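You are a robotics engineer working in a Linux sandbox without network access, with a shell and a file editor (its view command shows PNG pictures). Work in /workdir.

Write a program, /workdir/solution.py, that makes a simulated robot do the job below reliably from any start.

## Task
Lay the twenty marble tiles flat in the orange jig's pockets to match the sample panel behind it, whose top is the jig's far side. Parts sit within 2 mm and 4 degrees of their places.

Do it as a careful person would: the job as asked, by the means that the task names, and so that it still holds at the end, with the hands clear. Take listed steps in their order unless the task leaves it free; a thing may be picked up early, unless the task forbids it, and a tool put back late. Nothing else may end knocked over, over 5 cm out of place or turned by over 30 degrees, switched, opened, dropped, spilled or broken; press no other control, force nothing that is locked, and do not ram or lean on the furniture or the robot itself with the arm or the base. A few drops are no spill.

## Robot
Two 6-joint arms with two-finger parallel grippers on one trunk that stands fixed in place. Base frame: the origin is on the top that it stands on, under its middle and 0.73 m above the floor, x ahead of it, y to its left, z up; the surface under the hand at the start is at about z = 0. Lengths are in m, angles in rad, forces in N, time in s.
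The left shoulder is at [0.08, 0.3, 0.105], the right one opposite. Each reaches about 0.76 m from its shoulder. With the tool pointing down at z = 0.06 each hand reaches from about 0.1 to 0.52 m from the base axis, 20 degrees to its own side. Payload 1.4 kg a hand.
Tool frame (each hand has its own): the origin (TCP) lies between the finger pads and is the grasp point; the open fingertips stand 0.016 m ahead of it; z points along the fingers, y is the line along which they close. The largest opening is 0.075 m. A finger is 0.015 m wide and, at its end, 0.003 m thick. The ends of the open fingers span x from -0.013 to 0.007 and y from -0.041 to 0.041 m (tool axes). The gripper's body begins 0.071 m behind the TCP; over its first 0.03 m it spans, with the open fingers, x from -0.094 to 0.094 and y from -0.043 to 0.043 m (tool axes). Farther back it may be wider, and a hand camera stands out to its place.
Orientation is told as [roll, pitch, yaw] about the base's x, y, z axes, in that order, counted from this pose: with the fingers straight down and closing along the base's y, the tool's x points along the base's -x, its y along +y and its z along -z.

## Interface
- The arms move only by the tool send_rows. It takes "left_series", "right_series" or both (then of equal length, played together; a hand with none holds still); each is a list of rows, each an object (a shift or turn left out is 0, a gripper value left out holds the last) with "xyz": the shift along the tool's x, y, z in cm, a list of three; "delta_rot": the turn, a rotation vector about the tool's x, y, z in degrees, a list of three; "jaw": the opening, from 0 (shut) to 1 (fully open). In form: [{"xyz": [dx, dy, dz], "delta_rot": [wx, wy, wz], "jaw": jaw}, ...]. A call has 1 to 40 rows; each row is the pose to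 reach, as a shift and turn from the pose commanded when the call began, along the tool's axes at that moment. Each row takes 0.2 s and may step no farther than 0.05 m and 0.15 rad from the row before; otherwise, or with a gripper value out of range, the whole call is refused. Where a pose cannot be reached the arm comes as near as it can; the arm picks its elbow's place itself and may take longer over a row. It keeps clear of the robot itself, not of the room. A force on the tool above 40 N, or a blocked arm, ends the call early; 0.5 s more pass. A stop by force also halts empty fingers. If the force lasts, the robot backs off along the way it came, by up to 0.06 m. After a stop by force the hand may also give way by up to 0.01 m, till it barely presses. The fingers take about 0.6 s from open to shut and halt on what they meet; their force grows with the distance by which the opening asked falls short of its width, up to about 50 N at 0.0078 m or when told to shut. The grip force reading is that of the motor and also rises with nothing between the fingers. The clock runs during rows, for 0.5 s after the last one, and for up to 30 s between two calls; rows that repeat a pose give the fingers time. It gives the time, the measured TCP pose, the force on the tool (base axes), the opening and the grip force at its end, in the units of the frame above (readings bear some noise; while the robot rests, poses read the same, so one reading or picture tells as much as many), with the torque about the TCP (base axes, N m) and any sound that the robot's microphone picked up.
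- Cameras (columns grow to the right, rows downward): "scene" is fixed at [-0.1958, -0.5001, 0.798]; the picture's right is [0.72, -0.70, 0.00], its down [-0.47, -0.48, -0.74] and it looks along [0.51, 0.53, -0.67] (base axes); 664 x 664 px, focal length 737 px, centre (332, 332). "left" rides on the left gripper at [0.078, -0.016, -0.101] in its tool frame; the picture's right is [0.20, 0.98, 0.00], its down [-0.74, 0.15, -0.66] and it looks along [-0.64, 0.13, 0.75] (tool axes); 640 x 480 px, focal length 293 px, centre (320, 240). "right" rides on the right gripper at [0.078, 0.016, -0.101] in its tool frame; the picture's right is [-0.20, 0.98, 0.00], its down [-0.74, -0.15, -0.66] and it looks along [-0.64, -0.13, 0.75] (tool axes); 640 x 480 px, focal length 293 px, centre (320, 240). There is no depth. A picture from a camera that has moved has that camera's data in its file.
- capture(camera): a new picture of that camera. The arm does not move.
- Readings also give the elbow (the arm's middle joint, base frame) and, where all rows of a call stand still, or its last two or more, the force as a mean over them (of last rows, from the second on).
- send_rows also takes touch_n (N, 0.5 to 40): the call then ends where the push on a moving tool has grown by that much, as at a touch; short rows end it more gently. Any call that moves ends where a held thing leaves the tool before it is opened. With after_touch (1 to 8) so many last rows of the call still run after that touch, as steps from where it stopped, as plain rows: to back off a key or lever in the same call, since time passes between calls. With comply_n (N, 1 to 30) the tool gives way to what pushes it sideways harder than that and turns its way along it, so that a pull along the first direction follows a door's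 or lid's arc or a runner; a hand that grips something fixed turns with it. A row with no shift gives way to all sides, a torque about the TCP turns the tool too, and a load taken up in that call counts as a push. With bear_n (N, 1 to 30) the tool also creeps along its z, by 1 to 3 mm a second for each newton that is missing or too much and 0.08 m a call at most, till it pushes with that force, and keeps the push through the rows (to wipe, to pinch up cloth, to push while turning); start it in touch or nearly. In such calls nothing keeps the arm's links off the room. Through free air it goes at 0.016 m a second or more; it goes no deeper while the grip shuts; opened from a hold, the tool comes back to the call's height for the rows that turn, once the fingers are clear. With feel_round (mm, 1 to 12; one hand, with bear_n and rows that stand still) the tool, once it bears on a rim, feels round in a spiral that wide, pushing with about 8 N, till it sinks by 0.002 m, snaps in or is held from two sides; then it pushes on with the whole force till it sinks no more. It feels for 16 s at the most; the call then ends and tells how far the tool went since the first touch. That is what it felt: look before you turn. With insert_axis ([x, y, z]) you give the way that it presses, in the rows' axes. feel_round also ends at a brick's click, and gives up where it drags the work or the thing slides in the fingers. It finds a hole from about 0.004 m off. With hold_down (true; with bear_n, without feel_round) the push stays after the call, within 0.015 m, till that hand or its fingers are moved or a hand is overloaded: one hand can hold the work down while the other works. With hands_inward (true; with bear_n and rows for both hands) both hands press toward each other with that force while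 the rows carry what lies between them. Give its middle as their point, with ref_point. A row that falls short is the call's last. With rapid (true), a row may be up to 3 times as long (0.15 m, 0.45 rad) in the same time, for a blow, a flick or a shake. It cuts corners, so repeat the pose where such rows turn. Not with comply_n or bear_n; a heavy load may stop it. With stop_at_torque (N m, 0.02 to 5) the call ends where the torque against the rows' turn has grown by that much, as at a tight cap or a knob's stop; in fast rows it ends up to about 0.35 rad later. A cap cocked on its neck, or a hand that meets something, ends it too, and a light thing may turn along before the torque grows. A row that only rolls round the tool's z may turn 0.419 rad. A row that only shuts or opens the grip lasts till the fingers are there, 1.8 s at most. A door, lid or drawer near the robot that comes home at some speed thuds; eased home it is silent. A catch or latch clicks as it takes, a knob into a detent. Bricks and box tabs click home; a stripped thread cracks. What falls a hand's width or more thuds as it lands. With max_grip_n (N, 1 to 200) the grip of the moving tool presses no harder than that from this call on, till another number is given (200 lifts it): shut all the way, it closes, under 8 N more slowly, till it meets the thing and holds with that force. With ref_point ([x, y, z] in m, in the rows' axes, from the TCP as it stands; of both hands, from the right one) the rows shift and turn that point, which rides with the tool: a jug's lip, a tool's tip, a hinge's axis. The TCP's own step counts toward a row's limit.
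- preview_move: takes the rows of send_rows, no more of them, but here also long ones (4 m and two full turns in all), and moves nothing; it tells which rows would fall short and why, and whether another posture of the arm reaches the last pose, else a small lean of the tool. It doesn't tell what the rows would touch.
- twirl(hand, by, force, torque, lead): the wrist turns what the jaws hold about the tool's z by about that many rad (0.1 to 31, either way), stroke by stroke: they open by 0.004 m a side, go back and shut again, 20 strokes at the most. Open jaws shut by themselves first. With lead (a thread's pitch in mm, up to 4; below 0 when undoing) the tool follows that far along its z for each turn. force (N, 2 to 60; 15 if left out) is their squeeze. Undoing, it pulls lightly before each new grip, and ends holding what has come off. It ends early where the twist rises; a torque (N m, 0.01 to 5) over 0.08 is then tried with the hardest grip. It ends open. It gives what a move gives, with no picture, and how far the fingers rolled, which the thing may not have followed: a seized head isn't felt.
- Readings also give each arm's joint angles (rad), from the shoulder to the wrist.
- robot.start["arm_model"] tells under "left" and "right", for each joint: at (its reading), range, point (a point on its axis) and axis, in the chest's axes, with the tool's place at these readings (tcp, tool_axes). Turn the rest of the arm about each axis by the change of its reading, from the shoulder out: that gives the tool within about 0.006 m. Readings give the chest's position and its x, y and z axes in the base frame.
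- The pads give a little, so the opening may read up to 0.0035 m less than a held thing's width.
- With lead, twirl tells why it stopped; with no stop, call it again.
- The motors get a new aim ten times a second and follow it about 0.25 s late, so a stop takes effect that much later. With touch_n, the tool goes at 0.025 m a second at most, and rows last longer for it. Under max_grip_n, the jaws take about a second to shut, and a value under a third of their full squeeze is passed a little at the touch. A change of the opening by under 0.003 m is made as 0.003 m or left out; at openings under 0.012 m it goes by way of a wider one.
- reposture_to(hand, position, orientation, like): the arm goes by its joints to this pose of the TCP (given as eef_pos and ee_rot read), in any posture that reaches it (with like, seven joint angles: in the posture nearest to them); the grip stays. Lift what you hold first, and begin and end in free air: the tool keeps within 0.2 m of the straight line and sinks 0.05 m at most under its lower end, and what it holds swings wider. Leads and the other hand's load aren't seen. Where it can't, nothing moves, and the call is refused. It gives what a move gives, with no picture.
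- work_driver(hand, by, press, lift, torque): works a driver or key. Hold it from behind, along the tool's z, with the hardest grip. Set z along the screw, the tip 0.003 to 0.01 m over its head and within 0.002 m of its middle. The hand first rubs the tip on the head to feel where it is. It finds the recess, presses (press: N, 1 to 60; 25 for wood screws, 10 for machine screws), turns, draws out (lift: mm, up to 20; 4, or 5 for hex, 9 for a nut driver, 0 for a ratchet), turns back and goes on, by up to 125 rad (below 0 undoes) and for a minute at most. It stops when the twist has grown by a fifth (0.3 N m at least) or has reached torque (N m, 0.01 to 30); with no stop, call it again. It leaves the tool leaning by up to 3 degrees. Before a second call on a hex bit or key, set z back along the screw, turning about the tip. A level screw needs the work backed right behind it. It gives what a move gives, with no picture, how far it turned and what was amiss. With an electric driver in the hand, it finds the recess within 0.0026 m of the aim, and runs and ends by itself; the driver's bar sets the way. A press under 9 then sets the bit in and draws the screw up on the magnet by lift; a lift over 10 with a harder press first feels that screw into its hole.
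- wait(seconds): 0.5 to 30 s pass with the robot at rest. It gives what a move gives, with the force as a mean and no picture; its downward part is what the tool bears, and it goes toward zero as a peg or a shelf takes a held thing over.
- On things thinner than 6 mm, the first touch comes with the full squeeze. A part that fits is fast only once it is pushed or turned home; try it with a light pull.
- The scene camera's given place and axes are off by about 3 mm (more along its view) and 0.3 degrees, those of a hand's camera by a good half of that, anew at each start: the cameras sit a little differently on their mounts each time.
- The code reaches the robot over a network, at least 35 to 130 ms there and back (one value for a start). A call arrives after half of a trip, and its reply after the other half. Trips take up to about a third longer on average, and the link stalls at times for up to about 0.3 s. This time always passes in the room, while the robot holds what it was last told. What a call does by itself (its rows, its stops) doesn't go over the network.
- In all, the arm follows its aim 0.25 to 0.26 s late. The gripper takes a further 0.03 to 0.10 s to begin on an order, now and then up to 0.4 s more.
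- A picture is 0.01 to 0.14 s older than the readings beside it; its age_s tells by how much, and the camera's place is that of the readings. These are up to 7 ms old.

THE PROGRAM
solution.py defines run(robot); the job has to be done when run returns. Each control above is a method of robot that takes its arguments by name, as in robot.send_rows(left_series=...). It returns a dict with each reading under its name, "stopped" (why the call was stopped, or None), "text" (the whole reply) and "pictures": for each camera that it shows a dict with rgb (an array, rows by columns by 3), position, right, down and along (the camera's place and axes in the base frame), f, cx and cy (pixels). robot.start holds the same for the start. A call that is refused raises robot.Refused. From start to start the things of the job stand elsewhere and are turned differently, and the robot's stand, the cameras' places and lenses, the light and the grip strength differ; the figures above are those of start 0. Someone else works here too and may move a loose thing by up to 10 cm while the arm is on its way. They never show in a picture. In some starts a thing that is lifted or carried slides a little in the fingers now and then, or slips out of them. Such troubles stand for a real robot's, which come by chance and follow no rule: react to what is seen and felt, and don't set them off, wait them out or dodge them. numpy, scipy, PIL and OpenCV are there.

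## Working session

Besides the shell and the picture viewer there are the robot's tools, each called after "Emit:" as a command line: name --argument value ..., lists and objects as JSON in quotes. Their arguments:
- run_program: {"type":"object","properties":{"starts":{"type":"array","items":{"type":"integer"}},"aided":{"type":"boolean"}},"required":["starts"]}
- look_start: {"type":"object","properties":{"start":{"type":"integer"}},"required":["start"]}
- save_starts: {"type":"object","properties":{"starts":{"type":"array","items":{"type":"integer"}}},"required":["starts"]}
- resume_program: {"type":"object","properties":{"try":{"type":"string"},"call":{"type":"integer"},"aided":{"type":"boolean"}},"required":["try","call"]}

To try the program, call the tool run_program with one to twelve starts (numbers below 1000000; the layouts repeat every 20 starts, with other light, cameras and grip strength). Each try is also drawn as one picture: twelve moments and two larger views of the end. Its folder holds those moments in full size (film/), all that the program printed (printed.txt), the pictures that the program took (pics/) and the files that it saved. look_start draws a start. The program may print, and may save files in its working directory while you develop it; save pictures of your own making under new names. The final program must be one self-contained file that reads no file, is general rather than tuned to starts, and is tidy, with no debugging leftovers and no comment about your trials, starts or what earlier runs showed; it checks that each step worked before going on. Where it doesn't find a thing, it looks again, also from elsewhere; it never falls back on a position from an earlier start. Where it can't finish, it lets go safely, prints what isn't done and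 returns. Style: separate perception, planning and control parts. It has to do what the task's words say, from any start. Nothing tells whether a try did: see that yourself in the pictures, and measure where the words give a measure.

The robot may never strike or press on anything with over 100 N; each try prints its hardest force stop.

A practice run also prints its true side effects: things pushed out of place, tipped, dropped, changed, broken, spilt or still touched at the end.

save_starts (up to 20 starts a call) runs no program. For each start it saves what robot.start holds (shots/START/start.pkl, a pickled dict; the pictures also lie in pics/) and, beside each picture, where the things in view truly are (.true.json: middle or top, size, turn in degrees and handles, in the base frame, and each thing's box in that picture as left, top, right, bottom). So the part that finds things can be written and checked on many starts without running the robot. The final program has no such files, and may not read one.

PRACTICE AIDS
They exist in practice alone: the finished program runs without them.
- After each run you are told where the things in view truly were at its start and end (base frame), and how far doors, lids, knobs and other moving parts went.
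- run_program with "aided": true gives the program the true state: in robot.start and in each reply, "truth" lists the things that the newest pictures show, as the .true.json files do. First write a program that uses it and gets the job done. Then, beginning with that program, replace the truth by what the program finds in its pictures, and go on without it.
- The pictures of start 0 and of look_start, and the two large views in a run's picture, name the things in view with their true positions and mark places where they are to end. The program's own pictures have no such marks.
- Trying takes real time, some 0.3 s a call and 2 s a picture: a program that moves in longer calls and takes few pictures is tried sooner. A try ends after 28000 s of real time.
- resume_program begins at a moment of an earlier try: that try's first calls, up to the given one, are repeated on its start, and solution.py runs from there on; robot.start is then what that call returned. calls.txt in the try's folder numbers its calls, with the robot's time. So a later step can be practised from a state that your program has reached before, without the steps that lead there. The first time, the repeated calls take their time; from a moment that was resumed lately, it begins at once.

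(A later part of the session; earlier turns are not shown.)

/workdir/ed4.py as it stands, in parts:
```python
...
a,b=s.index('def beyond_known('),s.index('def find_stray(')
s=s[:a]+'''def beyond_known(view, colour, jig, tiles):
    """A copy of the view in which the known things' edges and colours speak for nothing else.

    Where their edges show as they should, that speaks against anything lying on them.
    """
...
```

Emit:
run_program --starts '[29,34,30]'

```text
start 29: the program ran to its end; ended at 874 s after 542 calls; force stops 0; side effects: none; picture: runs/014_start29/film.png
truly, at the start (base frame, m): white marble tile middle [0.223, -0.116, 0.008], turned -62.0 degrees; white marble tile middle [0.498, -0.209, 0.008], turned -87.0 degrees; green marble tile middle [0.312, 0.287, 0.008], turned 72.0 degrees; green marble tile middle [0.301, -0.275, 0.008], turned -93.0 degrees; red marble square middle [0.197, 0.072, 0.008], turned 75.0 degrees; white marble tile middle [0.223, 0.169, 0.008], turned -85.0 degrees; yellow marble square middle [0.486, -0.119, 0.008], turned 143.0 degrees; green marble tile middle [0.483, 0.294, 0.008], turned -101.0 degrees; white marble tile middle [0.25, -0.246, 0.008], turned -79.0 degrees; green marble tile middle [0.133, 0.215, 0.008], turned -87.0 degrees; green marble tile middle [0.365, 0.185, 0.008], turned -50.0 degrees; green marble tile middle [0.361, -0.23, 0.008], turned -90.0 degrees; white marble tile middle [0.305, -0.168, 0.008], turned -172.0 degrees; white marble tile middle [0.434, -0.267, 0.008], turned -93.0 degrees; yellow marble square middle [0.248, 0.314, 0.008], turned 109.0 degrees; green marble tile middle [0.294, 0.179, 0.008], turned -80.0 degrees
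truly, at the end (base frame, m): white marble tile middle [0.423, 0.03, 0.016], turned -90.0 degrees; white marble tile middle [0.377, 0.015, 0.016], turned -180.0 degrees; green marble tile middle [0.318, 0.075, 0.016], turned -1.0 degrees; green marble tile middle [0.378, -0.076, 0.016], turned 180.0 degrees; red marble square middle [0.394, 0.045, 0.016], turned 90.0 degrees; white marble tile middle [0.363, 0.06, 0.016], turned -90.0 degrees; yellow marble square middle [0.393, -0.044, 0.016], turned 180.0 degrees; green marble tile middle [0.334, 0.03, 0.016], turned 90.0 degrees; white marble tile middle [0.287, -0.075, 0.016], turned -180.0 degrees; green marble tile middle [0.273, 0.061, 0.016], turned -90.0 degrees; green marble tile middle [0.363, -0.03, 0.016], turned -90.0 degrees; green marble tile middle [0.424, -0.06, 0.016], turned 90.0 degrees; white marble tile middle [0.273, -0.029, 0.016], turned -90.0 degrees; white marble tile middle [0.333, -0.06, 0.016], turned -90.0 degrees; yellow marble square middle [0.302, 0.045, 0.016], turned 90.0 degrees; green marble tile middle [0.287, 0.014, 0.016], turned 0.0 degrees
 9:+0.5
[498 788s] LAY 5
[500 793s]    look inn [0.5, 0.3, 0.1, 0.1, 0.1, -0.0] jig 873/0.99 meas 0 loose 1 held 0.71/0.47 [0.2, -1.4, -0.4, -1.7, -0.0, 0.0]
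[500 793s]      doubt 9:+0.5
[503 796s]    look inn [-0.1, 0.1, 0.2, -0.0, 0.0, -0.0] jig 1014/0.99 meas 0 loose 1 held 0.61/0.38 [-0.3, -0.9, 0.5, 2.0, -0.1, -0.2]
[503 796s]      doubt 9:+1.1
[503 796s]   ease from [-0.0, 0.6, 8.4, 3.9, -0.1, -0.3]
[504 801s]   eased True [-0.5, 0.1, 1.0, 0.2, -0.3, -0.1]
[508 805s]    look inn [0.4, 0.0, 0.1, 0.0, -0.0, 0.0] jig 1021/0.99 meas 0 loose 1 
[508 805s]   laid 19 seating 2.7 [0.4, 0.4, 0.0, 0.0, 0.0, 0.0]
[508 805s] PICK left green [57, 27, 15] [0.13, 0.212, 0.007] yaw 93 tilt 0 w 57 tilt 20 rim True pocket 13
[510 810s]    look inn [1.1, 0.1, -0.8, -0.1, -0.1, 0.1] jig 83/0.95 meas 1 loose 1 
[512 813s]    look inn [-0.4, -0.2, -0.0, 0.1, -0.1, -0.0] jig 78/0.95 meas 1 loose 1 
[514 817s] LAY 13
[516 820s]    look inn [0.7, 0.7, -1.0, -0.1, -0.0, -0.1] jig 514/0.97 meas 0 loose 0 held 0.92/0.53 [-0.5, -0.1, 0.8, -0.2, -0.5, -0.4]
[519 823s]    look inn [-0.1, -0.6, 0.6, -0.1, -0.1, -0.0] jig 504/0.95 meas 0 loose 0 held 0.92/0.63 [-0.5, -0.3, 1.0, -0.0, -0.2, -0.2]
[524 827s]    look inn [-0.5, -0.4, -0.9, 0.2, 0.0, -0.1] jig 497/0.97 meas 0 loose 0 held 0.91/0.60 [-0.6, -0.2, 1.4, -0.1, -0.3, -0.3]
[524 827s]   ease from [-0.4, -0.2, 8.7, 0.1, -0.2, -0.0]
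[525 832s]   eased False [0.3, -1.9, 6.4, -0.7, -0.4, -0.2]
[530 835s]    look inn [0.5, 0.0, 0.1, -0.1, 0.0, 0.1] jig 503/0.97 meas 0 loose 0 held 0.93/0.61 [-0.4, -0.2, 0.6, -0.1, -0.0, -0.1]
[530 835s]   ease from [0.3, -0.0, 7.3, -0.1, 0.2, 0.1]
[531 840s]   eased True [0.4, 0.2, 0.7, 0.2, 0.0, 0.3]
[535 843s]    look inn [-0.4, 0.2, -0.4, -0.0, 0.0, -0.0] jig 589/0.97 meas 0 loose 0 
[535 843s]      doubt 13:+0.1
[535 843s]   laid 20 seating 0.1 [0.4, -0.0, 0.0, 0.0, 0.0, 0.0]
[535 843s] INSPECT
[537 851s]    look inn [-0.1, 0.7, -0.2, -0.3, 0.0, 0.1] jig 935/0.97 meas 0 loose 0 
[537 851s]      doubt 12:+0.4 3:+1.6 4:+1.2 10:+0.3 0:-0.8 14:-0.2 11:+0.9 8:+0.8 18:+1.0 17:+0.3 15:-0.0 19:+0.6 7:+1.9 16:+1.4 6:+1.7 2:-0.6 1:-0.1 9:+2.2 5:+2.1 13:+0.8
[539 861s]    look inn [-0.1, -0.2, -0.6, 0.2, -0.0, 0.0] jig 954/0.99 meas 0 loose 0 
[539 861s]      doubt 4:+0.7 11:+2.0 17:+0.4 5:+2.4
[541 868s]    look inn [-0.2, -1.0, 0.7, 0.2, -0.1, 0.0] jig 909/0.99 meas 0 loose 0 
[541 868s]   inspected 11 7 5 10 4 4 7 9 6 6 6 5 10 7 7 6 7 5 6 6
All twenty tiles lie in their pockets.
[542 874s] END cpu 136

start 34: the program ran to its end; ended at 861 s after 553 calls; force stops 0; side effects: none; picture: runs/014_start34/film.png
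truly, at the start (base frame, m): white marble tile middle [0.233, -0.232, 0.008], turned -57.0 degrees; white marble tile middle [0.373, -0.361, 0.008], turned -93.0 degrees; green marble tile middle [0.182, 0.232, 0.008], turned -87.0 degrees; green marble tile middle [0.294, -0.337, 0.008], turned -88.0 degrees; red marble square middle [0.584, 0.258, 0.008], turned 69.0 degrees; white marble tile middle [0.236, 0.112, 0.008], turned 109.0 degrees; yellow marble square middle [0.476, -0.194, 0.008], turned 62.0 degrees; green marble tile middle [0.296, 0.265, 0.008], turned -90.0 degrees; white marble tile middle [0.143, -0.205, 0.008], turned -111.0 degrees; green marble tile middle [0.244, 0.254, 0.008], turned -70.0 degrees; green marble tile middle [0.384, 0.177, 0.008], turned -94.0 degrees; green marble tile middle [0.355, -0.261, 0.008], turned -84.0 degrees; white marble tile middle [0.302, -0.238, 0.008], turned -96.0 degrees; white marble tile middle [0.573, -0.227, 0.008], turned 157.0 degrees; yellow marble square middle [0.178, 0.003, 0.008], turned -25.0 degrees; green marble tile middle [0.3, 0.132, 0.008], turned -85.0 degrees
truly, at the end (base frame, m): white marble tile middle [0.287, -0.126, 0.016], turned -180.0 degrees; white marble tile middle [0.333, -0.11, 0.016], turned -89.0 degrees; green marble tile middle [0.288, -0.034, 0.016], turned 0.0 degrees; green marble tile middle [0.378, -0.125, 0.016], turned 180.0 degrees; red marble square middle [0.393, -0.005, 0.016], turned -1.0 degrees; white marble tile middle [0.362, 0.01, 0.016], turned 90.0 degrees; yellow marble square middle [0.394, -0.095, 0.016], turned 0.0 degrees; green marble tile middle [0.318, 0.026, 0.016], turned -180.0 degrees; white marble tile middle [0.273, -0.08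, 0.016], turned -90.0 degrees; green marble tile middle [0.273, 0.011, 0.016], turned -90.0 degrees; green marble tile middle [0.333, -0.019, 0.016], turned -90.0 degrees; green marble tile middle [0.424, -0.11, 0.016], turned -90.0 degrees; white marble tile middle [0.317, -0.065, 0.016], turned 180.0 degrees; white marble tile middle [0.424, -0.021, 0.016], turned -90.0 degrees; yellow marble square middle [0.304, -0.004, 0.016], turned 0.0 degrees; green marble tile middle [0.362, -0.08, 0.016], turned -90.0 degrees
2.8 [0.4, 0.0, 0.0, 0.0, 0.0, 0.0]
[498 756s] PICK left red [27, 27, 15] [0.584, 0.263, 0.007] yaw 69 tilt 0 w 27 tilt 20 rim True pocket 4
[500 762s]    look inn [-0.2, 0.0, 1.4, 0.1, -0.0, -0.0] jig 833/0.99 meas 1 loose 2 
[504 767s]    look inn [0.1, -0.1, -1.5, -0.0, -0.1, 0.0] jig 833/0.99 meas 1 loose 2 
[508 772s] LAY 4
[510 776s]    look inn [1.1, -0.4, 0.0, 0.2, 0.3, 0.0] jig 831/0.99 meas 0 loose 1 held 0.98/0.40 [0.0, 1.2, 0.1, 0.8, -0.1, -0.2]
[515 780s]    look inn [-0.6, -0.1, 0.9, 0.1, -0.1, -0.0] jig 799/0.99 meas 0 loose 1 held 1.00/0.49 [0.1, 0.3, -0.5, 0.7, -0.0, -0.0]
[515 780s]   ease from [-0.4, -0.1, 8.2, 0.0, 0.0, 0.2]
[516 785s]   eased True [0.4, -1.0, 0.6, -0.0, -0.2, -0.2]
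[520 789s]    look inn [0.6, -0.0, -0.5, -0.1, 0.1, -0.1] jig 899/0.98 meas 0 loose 1 
[520 789s]      doubt 4:+1.7
[520 789s]   laid 19 seating 1.7 [0.4, 0.4, 0.0, 0.0, 0.0, 0.0]
[520 789s] PICK right white [57, 27, 15] [0.571, -0.222, 0.007] yaw 157 tilt 0 w 27 tilt 20 rim True pocket 1
[523 800s]    look inn [-0.0, -0.0, 0.6, 0.0, 0.0, 0.0] jig 0/0.00 meas 1 loose 1 
[523 800s]      doubt 4:+1.7
[527 804s]    look inn [0.2, -0.0, -0.7, -0.0, 0.1, -0.0] jig 0/0.00 meas 1 loose 1 
[527 804s]      doubt 4:+1.7
[533 809s]    look inn [-0.1, 0.0, 0.4, 0.0, 0.0, 0.0] jig 0/0.00 meas 1 loose 1 
[533 809s]      doubt 4:+1.7
[535 813s] LAY 1
[537 820s]    look inn [1.1, -0.2, -0.1, -0.1, 0.1, 0.1] jig 815/0.96 meas 0 loose 0 held 1.00/0.76 [-0.3, -1.8, 1.6, -1.2, -0.1, -0.5]
[541 823s]    look inn [-0.1, 0.7, 0.6, -0.3, -0.1, 0.2] jig 896/0.96 meas 0 loose 0 held 0.97/0.55 [-0.3, -1.1, 1.2, -1.1, -0.2, -0.5]
[541 823s]   ease from [-0.4, 0.4, 6.7, -0.2, -0.2, 0.2]
[542 828s]   eased True [0.1, 0.0, 1.2, 0.3, 0.2, 0.1]
[546 832s]    look inn [0.2, -0.6, -1.4, 0.1, 0.1, 0.0] jig 879/0.96 meas 0 loose 0 
[546 832s]   laid 20 seating 2.8 [0.4, -0.4, 0.0, 0.0, 0.0, 1.2]
[546 832s] INSPECT
[548 838s]    look inn [0.2, 0.3, -0.2, -0.1, -0.1, 0.1] jig 983/0.98 meas 0 loose 0 
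[548 838s]      doubt 3:-0.6 10:-1.3 14:+1.7 13:+0.6 11:+0.2 12:+1.2 0:+2.2 17:+1.0 9:+1.8 6:+1.1 15:+1.4 7:+0.2 2:+0.3 16:+0.2 19:+1.8 8:+0.1 5:+0.3 4:+0.8 1:+0.2
[550 846s]    look inn [-0.6, 0.4, 0.1, -0.1, -0.1, -0.0] jig 944/0.98 meas 0 loose 0 
[550 846s]      doubt 13:+1.5 16:+1.5 5:-0.5
[552 853s]    look inn [0.5, 0.2, 0.7, 0.1, 0.2, 0.1] jig 931/0.98 meas 0 loose 0 
[552 853s]   inspected 6 6 7 9 3 4 6 6 7 5 6 7 6 4 7 5 10 10 6 5
All twenty tiles lie in their pockets.
[553 860s] END cpu 120

start 30: the program ran to its end; ended at 1052 s after 633 calls; force stops 0; side effects: none; picture: runs/014_start30/film.png
truly, at the start (base frame, m): white marble tile middle [0.144, 0.115, 0.008], turned 87.0 degrees; white marble tile middle [0.376, -0.021, 0.008], turned -88.0 degrees; green marble tile middle [0.288, 0.532, 0.008], turned -109.0 degrees; green marble tile middle [0.295, -0.032, 0.008], turned -46.0 degrees; red marble square middle [0.384, 0.667, 0.008], turned -91.0 degrees; white marble tile middle [0.13, 0.397, 0.008], turned -139.0 degrees; yellow marble square middle [0.255, -0.101, 0.008], turned 79.0 degrees; green marble tile middle [0.246, 0.418, 0.008], turned -89.0 degrees; white marble tile middle [0.19, -0.028, 0.008], turned -102.0 degrees; green marble tile middle [0.193, 0.548, 0.008], turned -94.0 degrees; green marble tile middle [0.348, 0.465, 0.008], turned -91.0 degrees; green marble tile middle [0.371, 0.074, 0.008], turned -84.0 degrees; white marble tile middle [0.256, 0.101, 0.008], turned -100.0 degrees; white marble tile middle [0.556, 0.056, 0.008], turned -78.0 degrees; yellow marble square middle [0.513, 0.415, 0.008], turned -163.0 degrees; green marble tile middle [0.295, 0.441, 0.008], turned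 -93.0 degrees
truly, at the end (base frame, m): white marble tile middle [0.272, 0.22, 0.016], turned -90.0 degrees; white marble tile middle [0.332, 0.19, 0.016], turned -90.0 degrees; green marble tile middle [0.318, 0.325, 0.016], turned -180.0 degrees; green marble tile middle [0.378, 0.174, 0.016], turned 0.0 degrees; red marble square middle [0.394, 0.294, 0.016], turned -90.0 degrees; white marble tile middle [0.363, 0.31, 0.016], turned -90.0 degrees; yellow marble square middle [0.393, 0.205, 0.016], turned 180.0 degrees; green marble tile middle [0.424, 0.19, 0.016], turned -90.0 degrees; white marble tile middle [0.288, 0.175, 0.016], turned 180.0 degrees; green marble tile middle [0.272, 0.31, 0.016], turned -90.0 degrees; green marble tile middle [0.333, 0.28, 0.016], turned -89.0 degrees; green marble tile middle [0.363, 0.219, 0.016], turned 90.0 degrees; white marble tile middle [0.318, 0.235, 0.016], turned -1.0 degrees; white marble tile middle [0.424, 0.28, 0.016], turned 90.0 degrees; yellow marble square middle [0.303, 0.294, 0.016], turned -180.0 degrees; green marble tile middle [0.287, 0.264, 0.016], turned 0.0 degrees
0 rim True pocket 1
[582 959s]    look inn [-0.8, -0.2, -0.8, -0.1, -0.1, -0.0] jig 137/1.00 meas 1 loose 1 
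[582 959s]      doubt 9:+1.4
[585 962s]    look inn [-0.2, -0.1, 0.4, 0.0, -0.1, 0.0] jig 68/1.00 meas 1 loose 1 
[585 962s]      doubt 9:+1.4
[587 967s] SETBACK a white tile slipped out of the fingers
Setback: a white tile slipped out of the fingers
[588 970s] HUNT white [57, 27, 15] [0.487, 0.396, 0.039] yaw -179 tilt 1 0.075
[590 972s]    look inn [0.9, 0.6, -0.8, -0.1, 0.2, -0.0] jig 107/0.98 meas 1 loose 1 
[590 972s]      doubt 9:+1.4
[590 972s]   hunted True
[590 972s] PICK left white [57, 27, 15] [0.487, 0.395, 0.008] yaw 3 tilt 0 w 57 tilt 0 rim True pocket 1
[592 975s]    look inn [-0.8, -0.2, -0.2, -0.0, -0.1, -0.0] jig 169/1.00 meas 1 loose 1 
[592 975s]      doubt 9:+1.4
[595 978s]    look inn [-0.1, -0.2, 0.5, -0.0, -0.0, 0.0] jig 68/1.00 meas 1 loose 1 
[595 978s]      doubt 9:+1.4
[602 985s]    look inn [-0.1, -0.0, -0.0, 0.0, -0.0, 0.0] jig 49/1.00 meas 1 loose 1 
[602 985s]      doubt 9:+1.4
[608 991s]    look inn [-0.2, 0.3, -0.1, -0.0, -0.0, 0.0] jig 69/1.00 meas 1 loose 1 
[608 991s]      doubt 9:+1.4
[613 998s] LAY 1
[615 1002s]    look inn [-0.4, 1.3, -0.5, -0.4, -0.2, -0.1] jig 687/0.98 meas 0 loose 0 held 1.00/0.74 [-0.2, -0.3, 1.4, -0.1, 2.5, 0.3]
[619 1006s]    look inn [0.0, -0.3, 0.7, 0.2, 0.1, -0.0] jig 780/0.98 meas 0 loose 0 held 1.00/0.78 [0.1, -0.2, 0.7, 0.0, -0.8, 0.3]
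[619 1006s]   ease from [-0.4, 0.5, 8.1, 0.2, -3.2, -0.0]
[620 1011s]   eased True [0.6, 0.2, 0.7, 0.3, -0.2, -0.0]
[624 1015s]    look inn [0.2, 0.8, -0.7, -0.3, -0.1, -0.0] jig 776/0.98 meas 0 loose 0 
[624 1015s]      doubt 1:+2.4
[624 1015s]   laid 20 seating 2.4 [0.0, 0.4, 0.0, 0.0, 0.0, 0.0]
[624 1015s] INSPECT
[626 1019s]    look inn [1.0, -0.0, -1.1, 0.1, 0.0, 0.1] jig 780/0.99 meas 0 loose 0 
[626 1019s]      doubt 6:+0.6 15:+1.4 12:-0.3 11:+1.0 5:-0.2 10:-1.1 17:-2.7 7:-1.0 13:+1.4 19:+1.4 0:+0.4 16:+0.7 8:+1.9 2:-0.8 14:-0.4 9:+0.8 4:+1.2 3:+1.4 1:+0.2
[628 1027s]    look inn [0.4, -0.4, -0.4, 0.0, 0.1, -0.0] jig 959/0.99 meas 0 loose 0 
[628 1027s]      doubt 10:+1.8 17:+1.1 13:+1.8 8:+2.4 9:+2.2 4:+1.6
[630 1034s]    look inn [0.5, 1.1, -0.4, -0.0, -0.0, -0.1] jig 969/0.98 meas 0 loose 0 
[630 1034s]      doubt 5:+2.3 4:+1.6
[632 1043s]    look inn [0.9, -0.0, -0.7, 0.1, 0.4, -0.0] jig 992/0.96 meas 0 loose 0 
[632 1043s]   inspected 8 8 6 6 5 7 5 10 6 7 10 5 6 6 5 6 9 6 6 7
All twenty tiles lie in their pockets.
[633 1052s] END cpu 150
```

```bash
cd /workdir; cat > ev.sh <<'EOF'
#!/bin/bash
for d in runs/$(printf %03d $1)_*; do echo "== $d"; grep "SETBACK\|HUNT\|hunted\|stray\|NIP\|nipped\|RESCUE\|PUT\|DRAG\|SEARCH\|SURVEYED\|inspected\|Not done\|Stopped\|Error\|END\|CAP\|eased False\|mount" $d/printed.txt | grep -v "^Setback" | cut -c1-${2:-170}; done
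EOF
chmod +x ev.sh; ./ev.sh 14
cat > fin.py <<'EOF'
# the last close pictures of each try of a run
import sys,glob,cv2,numpy as np
ims=[]
for k in sys.argv[1:]:
  for d in sorted(glob.glob('runs/%03d_*'%int(k))):
    fs=sorted((f for f in glob.glob(d+'/pics/*.png') if 'scene' not in f),key=lambda f:int(f.split('/')[-1].split('_')[0]))[-3:]
    for f in fs:
        im=cv2.imread(f)[:360,80:560].copy(); cv2.putText(im,d[5:],(5,20),0,.7,(255,0,255),2); ims.append(im)
cv2.imwrite('v/a.png',np.vstack([np.hstack(ims[i:i+3]) for i in range(0,len(ims),3)]))
EOF
python fin.py 14
```

```text
== runs/014_start29
[0 0s]    mount left 0.82 [1.8, -2.0, -0.8, 0.0, -0.0, 0.1]
[0 0s]    mount right 0.81 [-1.0, 0.4, 1.3, -0.1, -0.0, 0.1]
[5 18s]    mount right 0.81 [-1.0, 0.4, 1.3, -0.1, -0.0, 0.1]
[10 28s]    mount left 0.84 [1.8, -1.9, -0.8, 0.1, -0.1, 0.0]
[12 30s] SURVEYED [ 0.35 -0.  ] -0.05 wwwwrggggyggggywwwwr 20
[58 113s]   eased False [2.0, -0.5, 5.9, -0.1, -0.3, -0.0]
[145 242s]   eased False [0.3, -1.7, 5.1, -0.4, 0.0, -0.2]
[212 353s] SETBACK a white tile isn't where it was
[389 626s] NIP [] white [57, 27, 15] [0.375, 0.012, 0.016] yaw 0 tilt 0 -5.3 [2.8, -0.0, 2.6, -0.0, -5.4, -0.0]
[401 648s]   nipped 3.9 [True] [-0.4, 0.0, 0.0, 0.0, 0.0, 0.0]
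[416 672s]   eased False [0.3, -0.5, 5.8, -0.5, -0.3, 0.2]
[420 679s]   eased False [0.1, -0.4, 5.9, -0.4, -0.1, 0.2]
[423 684s]   eased False [1.8, -1.2, 6.7, -0.1, -0.8, 0.0]
[427 688s] NIP [] white [57, 27, 15] [0.42, 0.027, 0.016] yaw 90 tilt 0 -6.5 [2.5, -3.5, 5.0, 0.0, 0.0, 0.0]
[437 700s]   nipped -6.1 [False] [-0.0, -2.8, 2.6, -5.4, 0.0, -0.0]
[437 700s] NIP [False] white [57, 27, 15] [0.42, 0.027, 0.016] yaw 90 tilt 0 -6.1 [-0.0, -2.8, 2.6, -5.4, 0.0, -0.0]
[447 714s]   nipped 3.3 [False, True] [-0.4, 0.0, 0.0, 0.0, 0.0, 0.0]
[486 772s] SETBACK there is no room to take a green tile this way
[525 832s]   eased False [0.3, -1.9, 6.4, -0.7, -0.4, -0.2]
[541 868s]   inspected 11 7 5 10 4 4 7 9 6 6 6 5 10 7 7 6 7 5 6 6
[542 874s] END cpu 136
== runs/014_start30
[0 0s]    mount left 0.8 [-0.6, 1.0, 0.4, -0.1, -0.0, 0.1]
[0 0s]    mount right 0.81 [-0.3, 1.2, -2.4, -0.1, -0.0, 0.0]
[5 21s]    mount right 0.87 [-0.1, 1.1, -2.5, -0.1, -0.1, -0.0]
[10 33s]    mount left 0.8 [-0.6, 1.0, 0.4, -0.1, -0.0, 0.1]
[12 35s] SURVEYED [0.35 0.25] -0.23 wwwwrggggyggggywwwwr 19
[14 43s] SETBACK a green tile isn't where it was
[21 61s] SETBACK a green tile slipped out of the fingers
[22 64s] HUNT green [57, 27, 15] [0.287, 0.271, 0.046] yaw 180 tilt 0 0.075
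[26 81s]    stray 2 ('green [57, 27, 15] [0.282, 0.286, 0.02] yaw 164 tilt 3', np.float64(0.64)) cpu 7.3
[26 81s]   hunted True
[26 81s] RESCUE left green [57, 27, 15] [0.282, 0.286, 0.02] yaw 164 tilt 3 w 57 tip [282.0, 286.0, 19.0] tilt 0
[37 109s] PUT green [57, 27, 15] [0.406, 0.094, 0.008] yaw 140 tilt 0
[38 111s] HUNT green [57, 27, 15] [0.406, 0.094, 0.008] yaw 140 tilt 0 0.075
[40 119s]   hunted True
[225 399s] SETBACK a white tile isn't where it was
[322 549s]   eased False [1.3, -0.2, 4.8, -0.1, -0.0, -0.1]
[394 657s]   eased False [2.2, -0.6, 4.6, -0.2, -0.3, -0.4]
[426 703s]   eased False [1.3, 0.6, 5.6, 0.2, -0.3, 0.1]
[430 710s]   eased False [1.5, -0.6, 5.1, 0.0, -0.5, 0.4]
[436 718s]   eased False [1.1, 0.5, 4.8, 0.1, -0.6, 0.1]
[440 722s] NIP [] white [57, 27, 15] [0.376, 0.269, 0.016] yaw 0 tilt 0 -5.2 [2.8, 0.4, 2.6, -0.0, -5.4, 0.0]
[451 737s]   nipped 3.3 [True] [0.0, 0.0, 0.0, 0.0, 0.0, 0.0]
[498 815s] SETBACK a red tile slipped out of the fingers
[500 818s] HUNT red [27, 27, 15] [0.413, 0.605, 0.048] yaw -1 tilt 1 0.075
[502 825s]   hunted True
[549 894s]   eased False [1.0, -3.3, 6.4, -1.4, -0.3, 0.5]
[557 904s]   eased False [0.7, 0.6, 6.7, -0.1, -0.6, 0.1]
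[574 931s] SETBACK the left hand fell short
[580 952s] PUT white [57, 27, 15] [0.488, 0.394, 0.008] yaw 180 tilt 0
[587 967s] SETBACK a white tile slipped out of the fingers
[588 970s] HUNT white [57, 27, 15] [0.487, 0.396, 0.039] yaw -179 tilt 1 0.075
[590 972s]   hunted True
[632 1043s]   inspected 8 8 6 6 5 7 5 10 6 7 10 5 6 6 5 6 9 6 6 7
[633 1052s] END cpu 150
== runs/014_start34
[0 0s]    mount left 0.8 [-0.8, -0.8, -0.4, 0.0, -0.0, -0.0]
[0 0s]    mount right 0.85 [3.2, -1.1, -1.5, -0.0, -0.0, -0.0]
[5 17s]    mount right 0.85 [3.2, -1.1, -1.5, -0.0, -0.0, -0.0]
[10 30s]    mount left 0.81 [-0.8, -0.8, -0.4, 0.1, -0.1, -0.0]
[12 32s] SURVEYED [ 0.35 -0.05] 0.12 wwwwrggggyggggywwwwr 19
[552 853s]   inspected 6 6 7 9 3 4 6 6 7 5 6 7 6 4 7 5 10 10 6 5
[553 860s] END cpu 120
```

View /workdir/v/a.png

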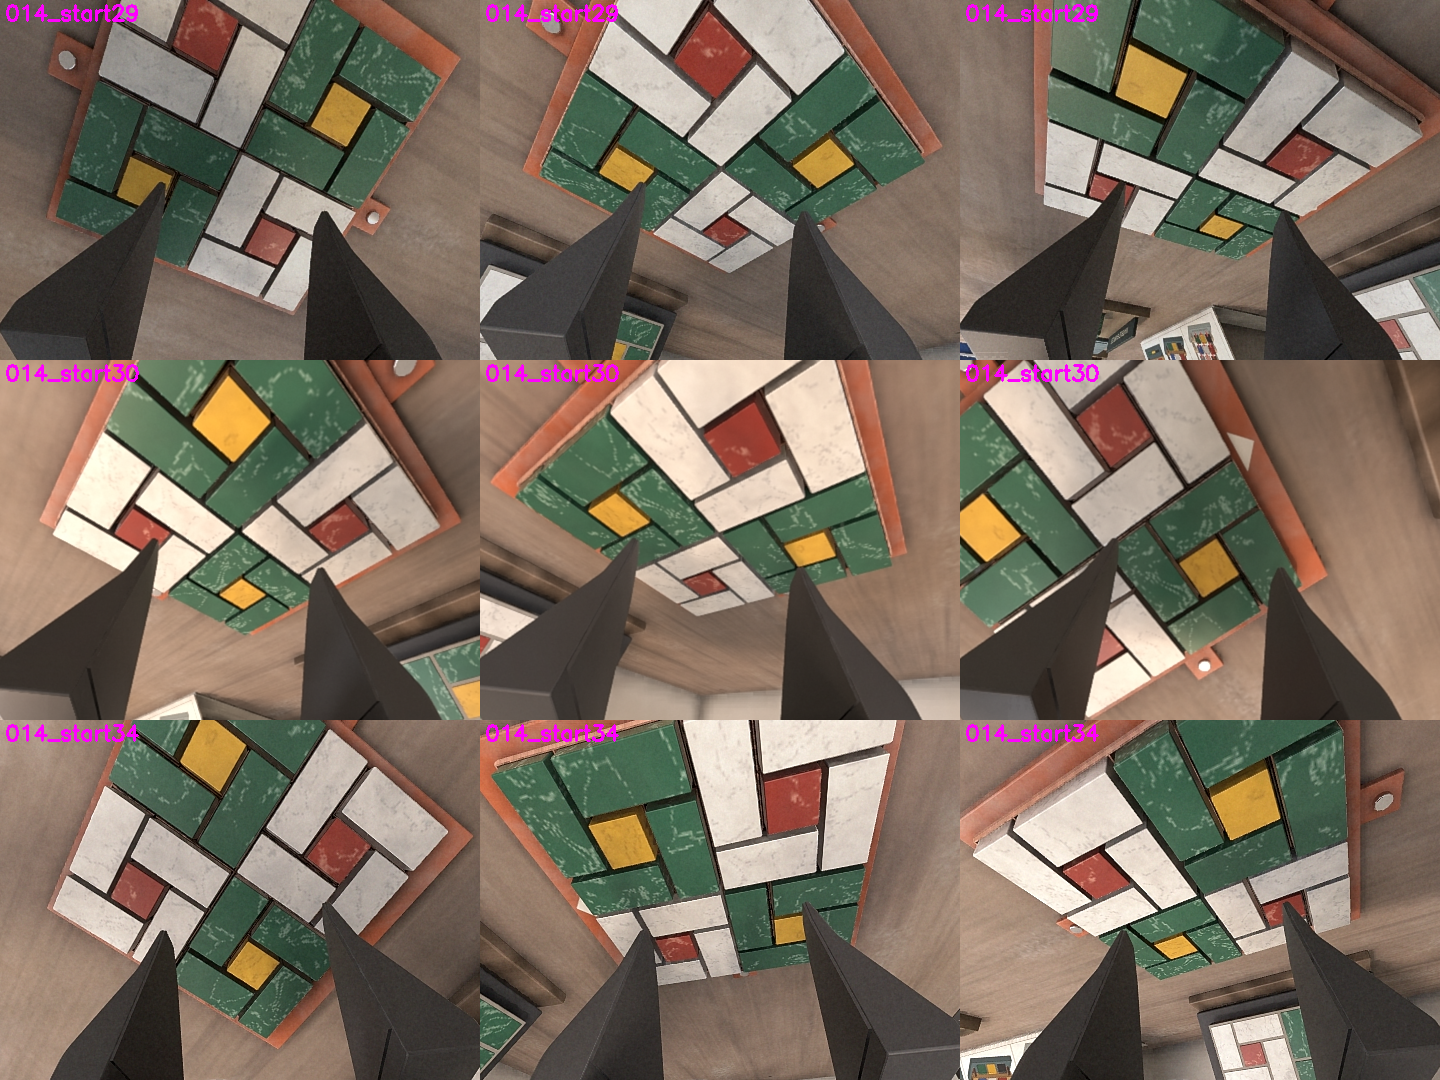

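Emit:
run_program --starts '[20,21,22,23,24,25,27,28,31,32]'

```text
start 20: the program ran to its end; ended at 12 s after 6 calls; force stops 0; side effects: none; picture: runs/015_start20/film.png
truly, at the start (base frame, m): white marble tile middle [0.368, -0.222, 0.008], turned 147.0 degrees; green marble tile middle [0.298, 0.329, 0.008], turned -26.0 degrees; green marble tile middle [0.288, -0.266, 0.008], turned -105.0 degrees; red marble square middle [0.569, 0.386, 0.008], turned 93.0 degrees; white marble tile middle [0.152, 0.209, 0.008], turned -122.0 degrees; yellow marble square middle [0.161, 0.086, 0.008], turned 0.0 degrees; green marble tile middle [0.36, 0.367, 0.008], turned 91.0 degrees; white marble tile middle [0.171, -0.22, 0.008], turned -69.0 degrees; green marble tile middle [0.218, 0.313, 0.008], turned -73.0 degrees; green marble tile middle [0.385, 0.227, 0.008], turned -88.0 degrees; green marble tile middle [0.353, -0.119, 0.008], turned -100.0 degrees; white marble tile middle [0.286, -0.108, 0.008], turned -78.0 degrees; white marble tile middle [0.44, -0.244, 0.008], turned -89.0 degrees; yellow marble square middle [0.487, 0.235, 0.008], turned 2.0 degrees; green marble tile middle [0.304, 0.247, 0.008], turned -12.0 degrees; red marble square middle [0.49, 0.164, 0.008], turned -163.0 degrees
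truly, at the end (base frame, m): white marble tile middle [0.227, -0.131, 0.008], turned -68.0 degrees; white marble tile middle [0.368, -0.222, 0.008], turned 147.0 degrees; green marble tile middle [0.298, 0.329, 0.008], turned -26.0 degrees; green marble tile middle [0.288, -0.266, 0.008], turned -105.0 degrees; red marble square middle [0.569, 0.386, 0.008], turned 93.0 degrees; white marble tile middle [0.152, 0.209, 0.008], turned -122.0 degrees; yellow marble square middle [0.161, 0.086, 0.008], turned 0.0 degrees; green marble tile middle [0.36, 0.367, 0.008], turned 91.0 degrees; white marble tile middle [0.171, -0.22, 0.008], turned -69.0 degrees; green marble tile middle [0.218, 0.313, 0.008], turned -73.0 degrees; green marble tile middle [0.385, 0.227, 0.008], turned -88.0 degrees; green marble tile middle [0.353, -0.119, 0.008], turned -100.0 degrees; white marble tile middle [0.286, -0.108, 0.008], turned -78.0 degrees; white marble tile middle [0.44, -0.244, 0.008], turned -89.0 degrees; yellow marble square middle [0.487, 0.235, 0.008], turned 2.0 degrees; green marble tile middle [0.304, 0.247, 0.008], turned -12.0 degrees
[0 0s]    mount left 0.85 [1.9, -1.5, -1.8, -0.0, -0.0, 0.0]
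[0 0s]    mount right 0.83 [-0.0, -1.2, -1.9, -0.0, -0.0, 0.0]
[6 12s] SETBACK the jig can't be found
Stopped: the jig can't be found
Not done: no tile is laid
[6 12s] END cpu 2

start 21: the program ran to its end; ended at 1106 s after 732 calls; force stops 0; side effects: none; picture: runs/015_start21/film.png
truly, at the start (base frame, m): white marble tile middle [0.128, -0.171, 0.008], turned 30.0 degrees; white marble tile middle [0.369, -0.381, 0.008], turned -85.0 degrees; green marble tile middle [0.294, 0.257, 0.008], turned -64.0 degrees; green marble tile middle [0.201, -0.257, 0.008], turned -88.0 degrees; red marble square middle [0.499, 0.274, 0.008], turned 108.0 degrees; white marble tile middle [0.226, 0.103, 0.008], turned -71.0 degrees; yellow marble square middle [0.536, -0.264, 0.008], turned -134.0 degrees; green marble tile middle [0.371, 0.274, 0.008], turned -77.0 degrees; white marble tile middle [0.235, -0.365, 0.008], turned -75.0 degrees; green marble tile middle [0.117, 0.176, 0.008], turned -57.0 degrees; green marble tile middle [0.356, 0.128, 0.008], turned -64.0 degrees; green marble tile middle [0.365, -0.226, 0.008], turned -41.0 degrees; white marble tile middle [0.297, -0.205, 0.008], turned -95.0 degrees; white marble tile middle [0.435, -0.354, 0.008], turned -37.0 degrees; yellow marble square middle [0.523, 0.166, 0.008], turned 98.0 degrees; green marble tile middle [0.288, 0.116, 0.008], turned -86.0 degrees
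truly, at the end (base frame, m): white marble tile middle [0.273, -0.079, 0.016], turned 90.0 degrees; white marble tile middle [0.334, -0.11, 0.016], turned -90.0 degrees; green marble tile middle [0.273, 0.011, 0.016], turned -90.0 degrees; green marble tile middle [0.378, -0.126, 0.016], turned -180.0 degrees; red marble square middle [0.393, -0.005, 0.016], turned 0.0 degrees; white marble tile middle [0.362, 0.01, 0.016], turned -90.0 degrees; yellow marble square middle [0.393, -0.096, 0.016], turned 180.0 degrees; green marble tile middle [0.317, 0.026, 0.016], turned 180.0 degrees; white marble tile middle [0.287, -0.126, 0.016], turned 0.0 degrees; green marble tile middle [0.408, -0.065, 0.016], turned 180.0 degrees; green marble tile middle [0.332, -0.02, 0.016], turned -90.0 degrees; green marble tile middle [0.424, -0.11, 0.016], turned 90.0 degrees; white marble tile middle [0.318, -0.065, 0.016], turned 179.0 degrees; white marble tile middle [0.378, -0.034, 0.016], turned 0.0 degrees; yellow marble square middle [0.303, -0.005, 0.016], turned 0.0 degrees; green marble tile middle [0.287, -0.035, 0.016], turned 0.0 degrees
7 meas 0 loose 1 held 0.79/0.61 [0.2, -0.2, -0.5, 0.1, -0.1, -0.1]
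[676 1003s]    look inn [-0.0, 0.1, 0.3, -0.1, -0.0, -0.1] jig 1054/0.98 meas 0 loose 1 held 0.71/0.56 [-0.3, -0.2, 0.3, 0.1, 2.7, 0.0]
[676 1003s]   ease from [-0.7, 0.1, 10.8, 0.1, 2.5, -0.0]
[677 1008s]   eased True [-0.3, 0.0, 1.1, -0.0, -0.3, -0.1]
[681 1012s]    look inn [-0.1, 0.1, -0.2, -0.1, -0.0, -0.0] jig 1040/0.98 meas 0 loose 1 
[681 1012s]   laid 19 seating 3.2 [-0.4, 0.4, 0.0, 0.0, 0.0, 0.0]
[681 1012s] PICK right green [57, 27, 15] [0.12, 0.184, 0.007] yaw 124 tilt 0 w 27 tilt 20 rim True pocket 5
[684 1024s]    look inn [-0.0, 0.1, 0.8, -0.1, -0.1, -0.0] jig 120/0.95 meas 1 loose 1 
[687 1028s]    look inn [0.0, 0.1, 1.4, -0.2, -0.1, -0.0] jig 120/0.95 meas 1 loose 1 
[692 1032s]    look inn [-0.1, 0.2, 0.4, -0.2, -0.1, -0.0] jig 120/0.95 meas 1 loose 1 
[701 1040s]    look inn [-0.0, 0.1, 0.5, -0.1, -0.1, -0.0] jig 120/0.95 meas 1 loose 1 
[706 1047s] LAY 5
[708 1052s]    look inn [-0.7, 0.4, -0.2, 0.0, 0.1, 0.0] jig 826/0.98 meas 0 loose 0 held 0.92/0.51 [-0.5, 0.1, -0.5, 0.1, 2.7, 0.2]
[713 1056s]    look inn [0.5, -0.3, 0.7, 0.1, 0.1, -0.0] jig 986/0.94 meas 0 loose 0 held 0.95/0.52 [0.8, -0.0, -1.7, 0.1, 1.4, 0.1]
[716 1058s]    look inn [-0.1, 0.3, -0.3, -0.1, 0.0, 0.0] jig 956/0.97 meas 0 loose 0 held 0.91/0.47 [0.6, -0.0, -1.6, 0.1, 1.4, 0.1]
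[716 1058s]   ease from [-0.5, 0.5, 7.6, -0.2, -0.1, -0.1]
[717 1063s]   eased True [0.9, 0.3, -0.9, -0.1, -0.1, -0.1]
[721 1066s]    look inn [0.5, -0.5, -0.0, -0.0, -0.1, -0.1] jig 871/0.98 meas 0 loose 0 
[721 1066s]      doubt 5:-0.5
[721 1066s]   laid 20 seating -0.5 [-1.8, 0.7, 2.7, 0.5, 5.4, -1.2]
[723 1073s]    look inn [0.5, 0.4, -0.3, -0.3, 0.0, -0.1] jig 822/0.93 meas 0 loose 0 
[723 1073s] INSPECT
[725 1082s]    look inn [0.2, 0.5, -0.5, -0.1, 0.2, 0.0] jig 951/0.97 meas 0 loose 0 
[725 1082s]      doubt 12:+0.5 13:+1.5 10:-1.1 11:-0.1 3:-0.3 14:+0.3 4:+1.4 6:+0.5 15:-0.2 19:+0.3 18:+1.2 17:+0.5 16:+1.3 7:-0.1 2:-0.1 9:+0.8 1:+2.0 8:+0.8 5:-0.4
[727 1089s]    look inn [-0.4, -0.1, -0.8, 0.1, -0.1, -0.1] jig 971/0.97 meas 0 loose 0 
[727 1089s]      doubt 10:-0.5 14:+1.0 4:+1.6 17:+1.2 7:+1.3
[729 1095s]    look inn [0.2, -1.1, -0.6, 0.1, 0.0, 0.1] jig 954/0.97 meas 0 loose 0 
[729 1095s]      doubt 10:+1.2
[731 1100s]    look inn [0.5, -0.4, 0.7, 0.1, 0.2, -0.1] jig 578/0.97 meas 0 loose 0 
[731 1100s]   inspected 9 5 6 7 4 6 8 6 7 6 6 9 5 5 7 6 9 8 5 7
All twenty tiles lie in their pockets.
[732 1106s] END cpu 164

start 22: the program ran to its end; ended at 1087 s after 637 calls; force stops 0; side effects: none; picture: runs/015_start22/film.png
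truly, at the start (base frame, m): white marble tile middle [0.144, 0.059, 0.008], turned -58.0 degrees; white marble tile middle [0.348, -0.15, 0.008], turned -88.0 degrees; green marble tile middle [0.309, 0.437, 0.008], turned -100.0 degrees; green marble tile middle [0.18, -0.043, 0.008], turned -116.0 degrees; red marble square middle [0.375, 0.303, 0.008], turned 168.0 degrees; white marble tile middle [0.234, 0.342, 0.008], turned -39.0 degrees; yellow marble square middle [0.496, 0.116, 0.008], turned -57.0 degrees; green marble tile middle [0.377, 0.456, 0.008], turned -91.0 degrees; white marble tile middle [0.259, -0.15, 0.008], turned -88.0 degrees; green marble tile middle [0.36, 0.374, 0.008], turned -82.0 degrees; green marble tile middle [0.377, -0.05, 0.008], turned -96.0 degrees; white marble tile middle [0.297, -0.022, 0.008], turned -87.0 degrees; white marble tile middle [0.434, -0.149, 0.008], turned -178.0 degrees; yellow marble square middle [0.559, 0.372, 0.008], turned 55.0 degrees; green marble tile middle [0.3, 0.32, 0.008], turned -100.0 degrees; red marble square middle [0.572, -0.015, 0.008], turned -104.0 degrees
truly, at the end (base frame, m): white marble tile middle [0.317, 0.136, 0.016], turned 0.0 degrees; white marble tile middle [0.288, 0.074, 0.016], turned 0.0 degrees; green marble tile middle [0.318, 0.225, 0.016], turned 180.0 degrees; green marble tile middle [0.377, 0.075, 0.016], turned 0.0 degrees; red marble square middle [0.393, 0.195, 0.016], turned 90.0 degrees; white marble tile middle [0.363, 0.211, 0.016], turned -90.0 degrees; yellow marble square middle [0.393, 0.105, 0.016], turned -90.0 degrees; green marble tile middle [0.334, 0.179, 0.016], turned -90.0 degrees; white marble tile middle [0.333, 0.09, 0.016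], turned 90.0 degrees; green marble tile middle [0.273, 0.211, 0.016], turned 90.0 degrees; green marble tile middle [0.363, 0.12, 0.016], turned 90.0 degrees; green marble tile middle [0.424, 0.09, 0.016], turned -90.0 degrees; white marble tile middle [0.424, 0.18, 0.016], turned -90.0 degrees; white marble tile middle [0.273, 0.12, 0.016], turned 90.0 degrees; yellow marble square middle [0.302, 0.195, 0.016], turned 0.0 degrees; green marble tile middle [0.288, 0.164, 0.016], turned -180.0 degrees
0.0, 0.0] jig 291/0.99 meas 0 loose 1 
[588 980s]      doubt 13:+0.3
[595 987s]    look inn [0.0, 0.0, 0.0, 0.0, 0.0, 0.0] jig 291/0.99 meas 0 loose 1 
[595 987s]      doubt 13:+0.3
[601 1005s]    look inn [1.7, -0.3, 0.7, 0.1, 0.0, 0.0] jig 296/0.83 meas 0 loose 0 held 1.00/0.69 [-0.3, 0.8, 0.7, 0.3, 0.1, 0.1]
[601 1005s]      doubt 13:+1.0
[605 1012s] PUT red [27, 27, 15] [0.182, 0.117, 0.008] yaw 0 tilt 0
[605 1012s] PICK left red [27, 27, 15] [0.182, 0.117, 0.008] yaw 0 tilt 0 w 27 tilt 0 rim True pocket 19
[607 1015s]    look inn [0.2, 1.0, -0.0, -0.1, 0.1, -0.0] jig 567/0.98 meas 1 loose 1 
[607 1015s]      doubt 13:+0.2
[610 1018s]    look inn [-0.0, -0.1, 0.0, -0.0, 0.0, -0.0] jig 425/0.99 meas 1 loose 1 
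[610 1018s]      doubt 13:-2.1
[612 1024s] LAY 19
[614 1025s]    look inn [-1.0, -0.3, -0.9, -0.1, -0.3, -0.1] jig 917/0.96 meas 0 loose 0 held 1.00/0.58 [0.1, -0.4, -0.2, -0.7, 0.2, 0.3]
[614 1025s]      doubt 13:-2.1
[617 1028s]    look inn [0.0, 0.6, 0.5, 0.0, 0.0, 0.0] jig 940/0.94 meas 0 loose 0 held 0.91/0.39 [0.1, -0.4, -0.1, -1.4, 0.2, 0.2]
[617 1028s]      doubt 13:-2.1
[617 1028s]   ease from [0.3, 0.8, 8.9, -0.6, 0.2, -0.2]
[618 1033s]   eased True [1.4, -0.3, 3.3, -0.3, -0.6, -0.0]
[622 1037s]    look inn [0.0, -0.5, -0.5, 0.0, 0.0, -0.0] jig 992/0.96 meas 0 loose 0 
[622 1037s]      doubt 13:-2.1 19:+1.5
[622 1037s]   laid 20 seating 1.5 [0.0, 0.4, 0.0, 0.0, 0.0, 1.2]
[624 1039s]    look inn [-0.1, -0.9, -0.6, 0.0, -0.2, -0.0] jig 715/0.97 meas 0 loose 0 
[624 1039s]      doubt 13:-0.7
[626 1046s]    look inn [0.8, -0.1, -0.2, 0.1, 0.1, 0.0] jig 806/0.99 meas 0 loose 0 
[626 1046s] INSPECT
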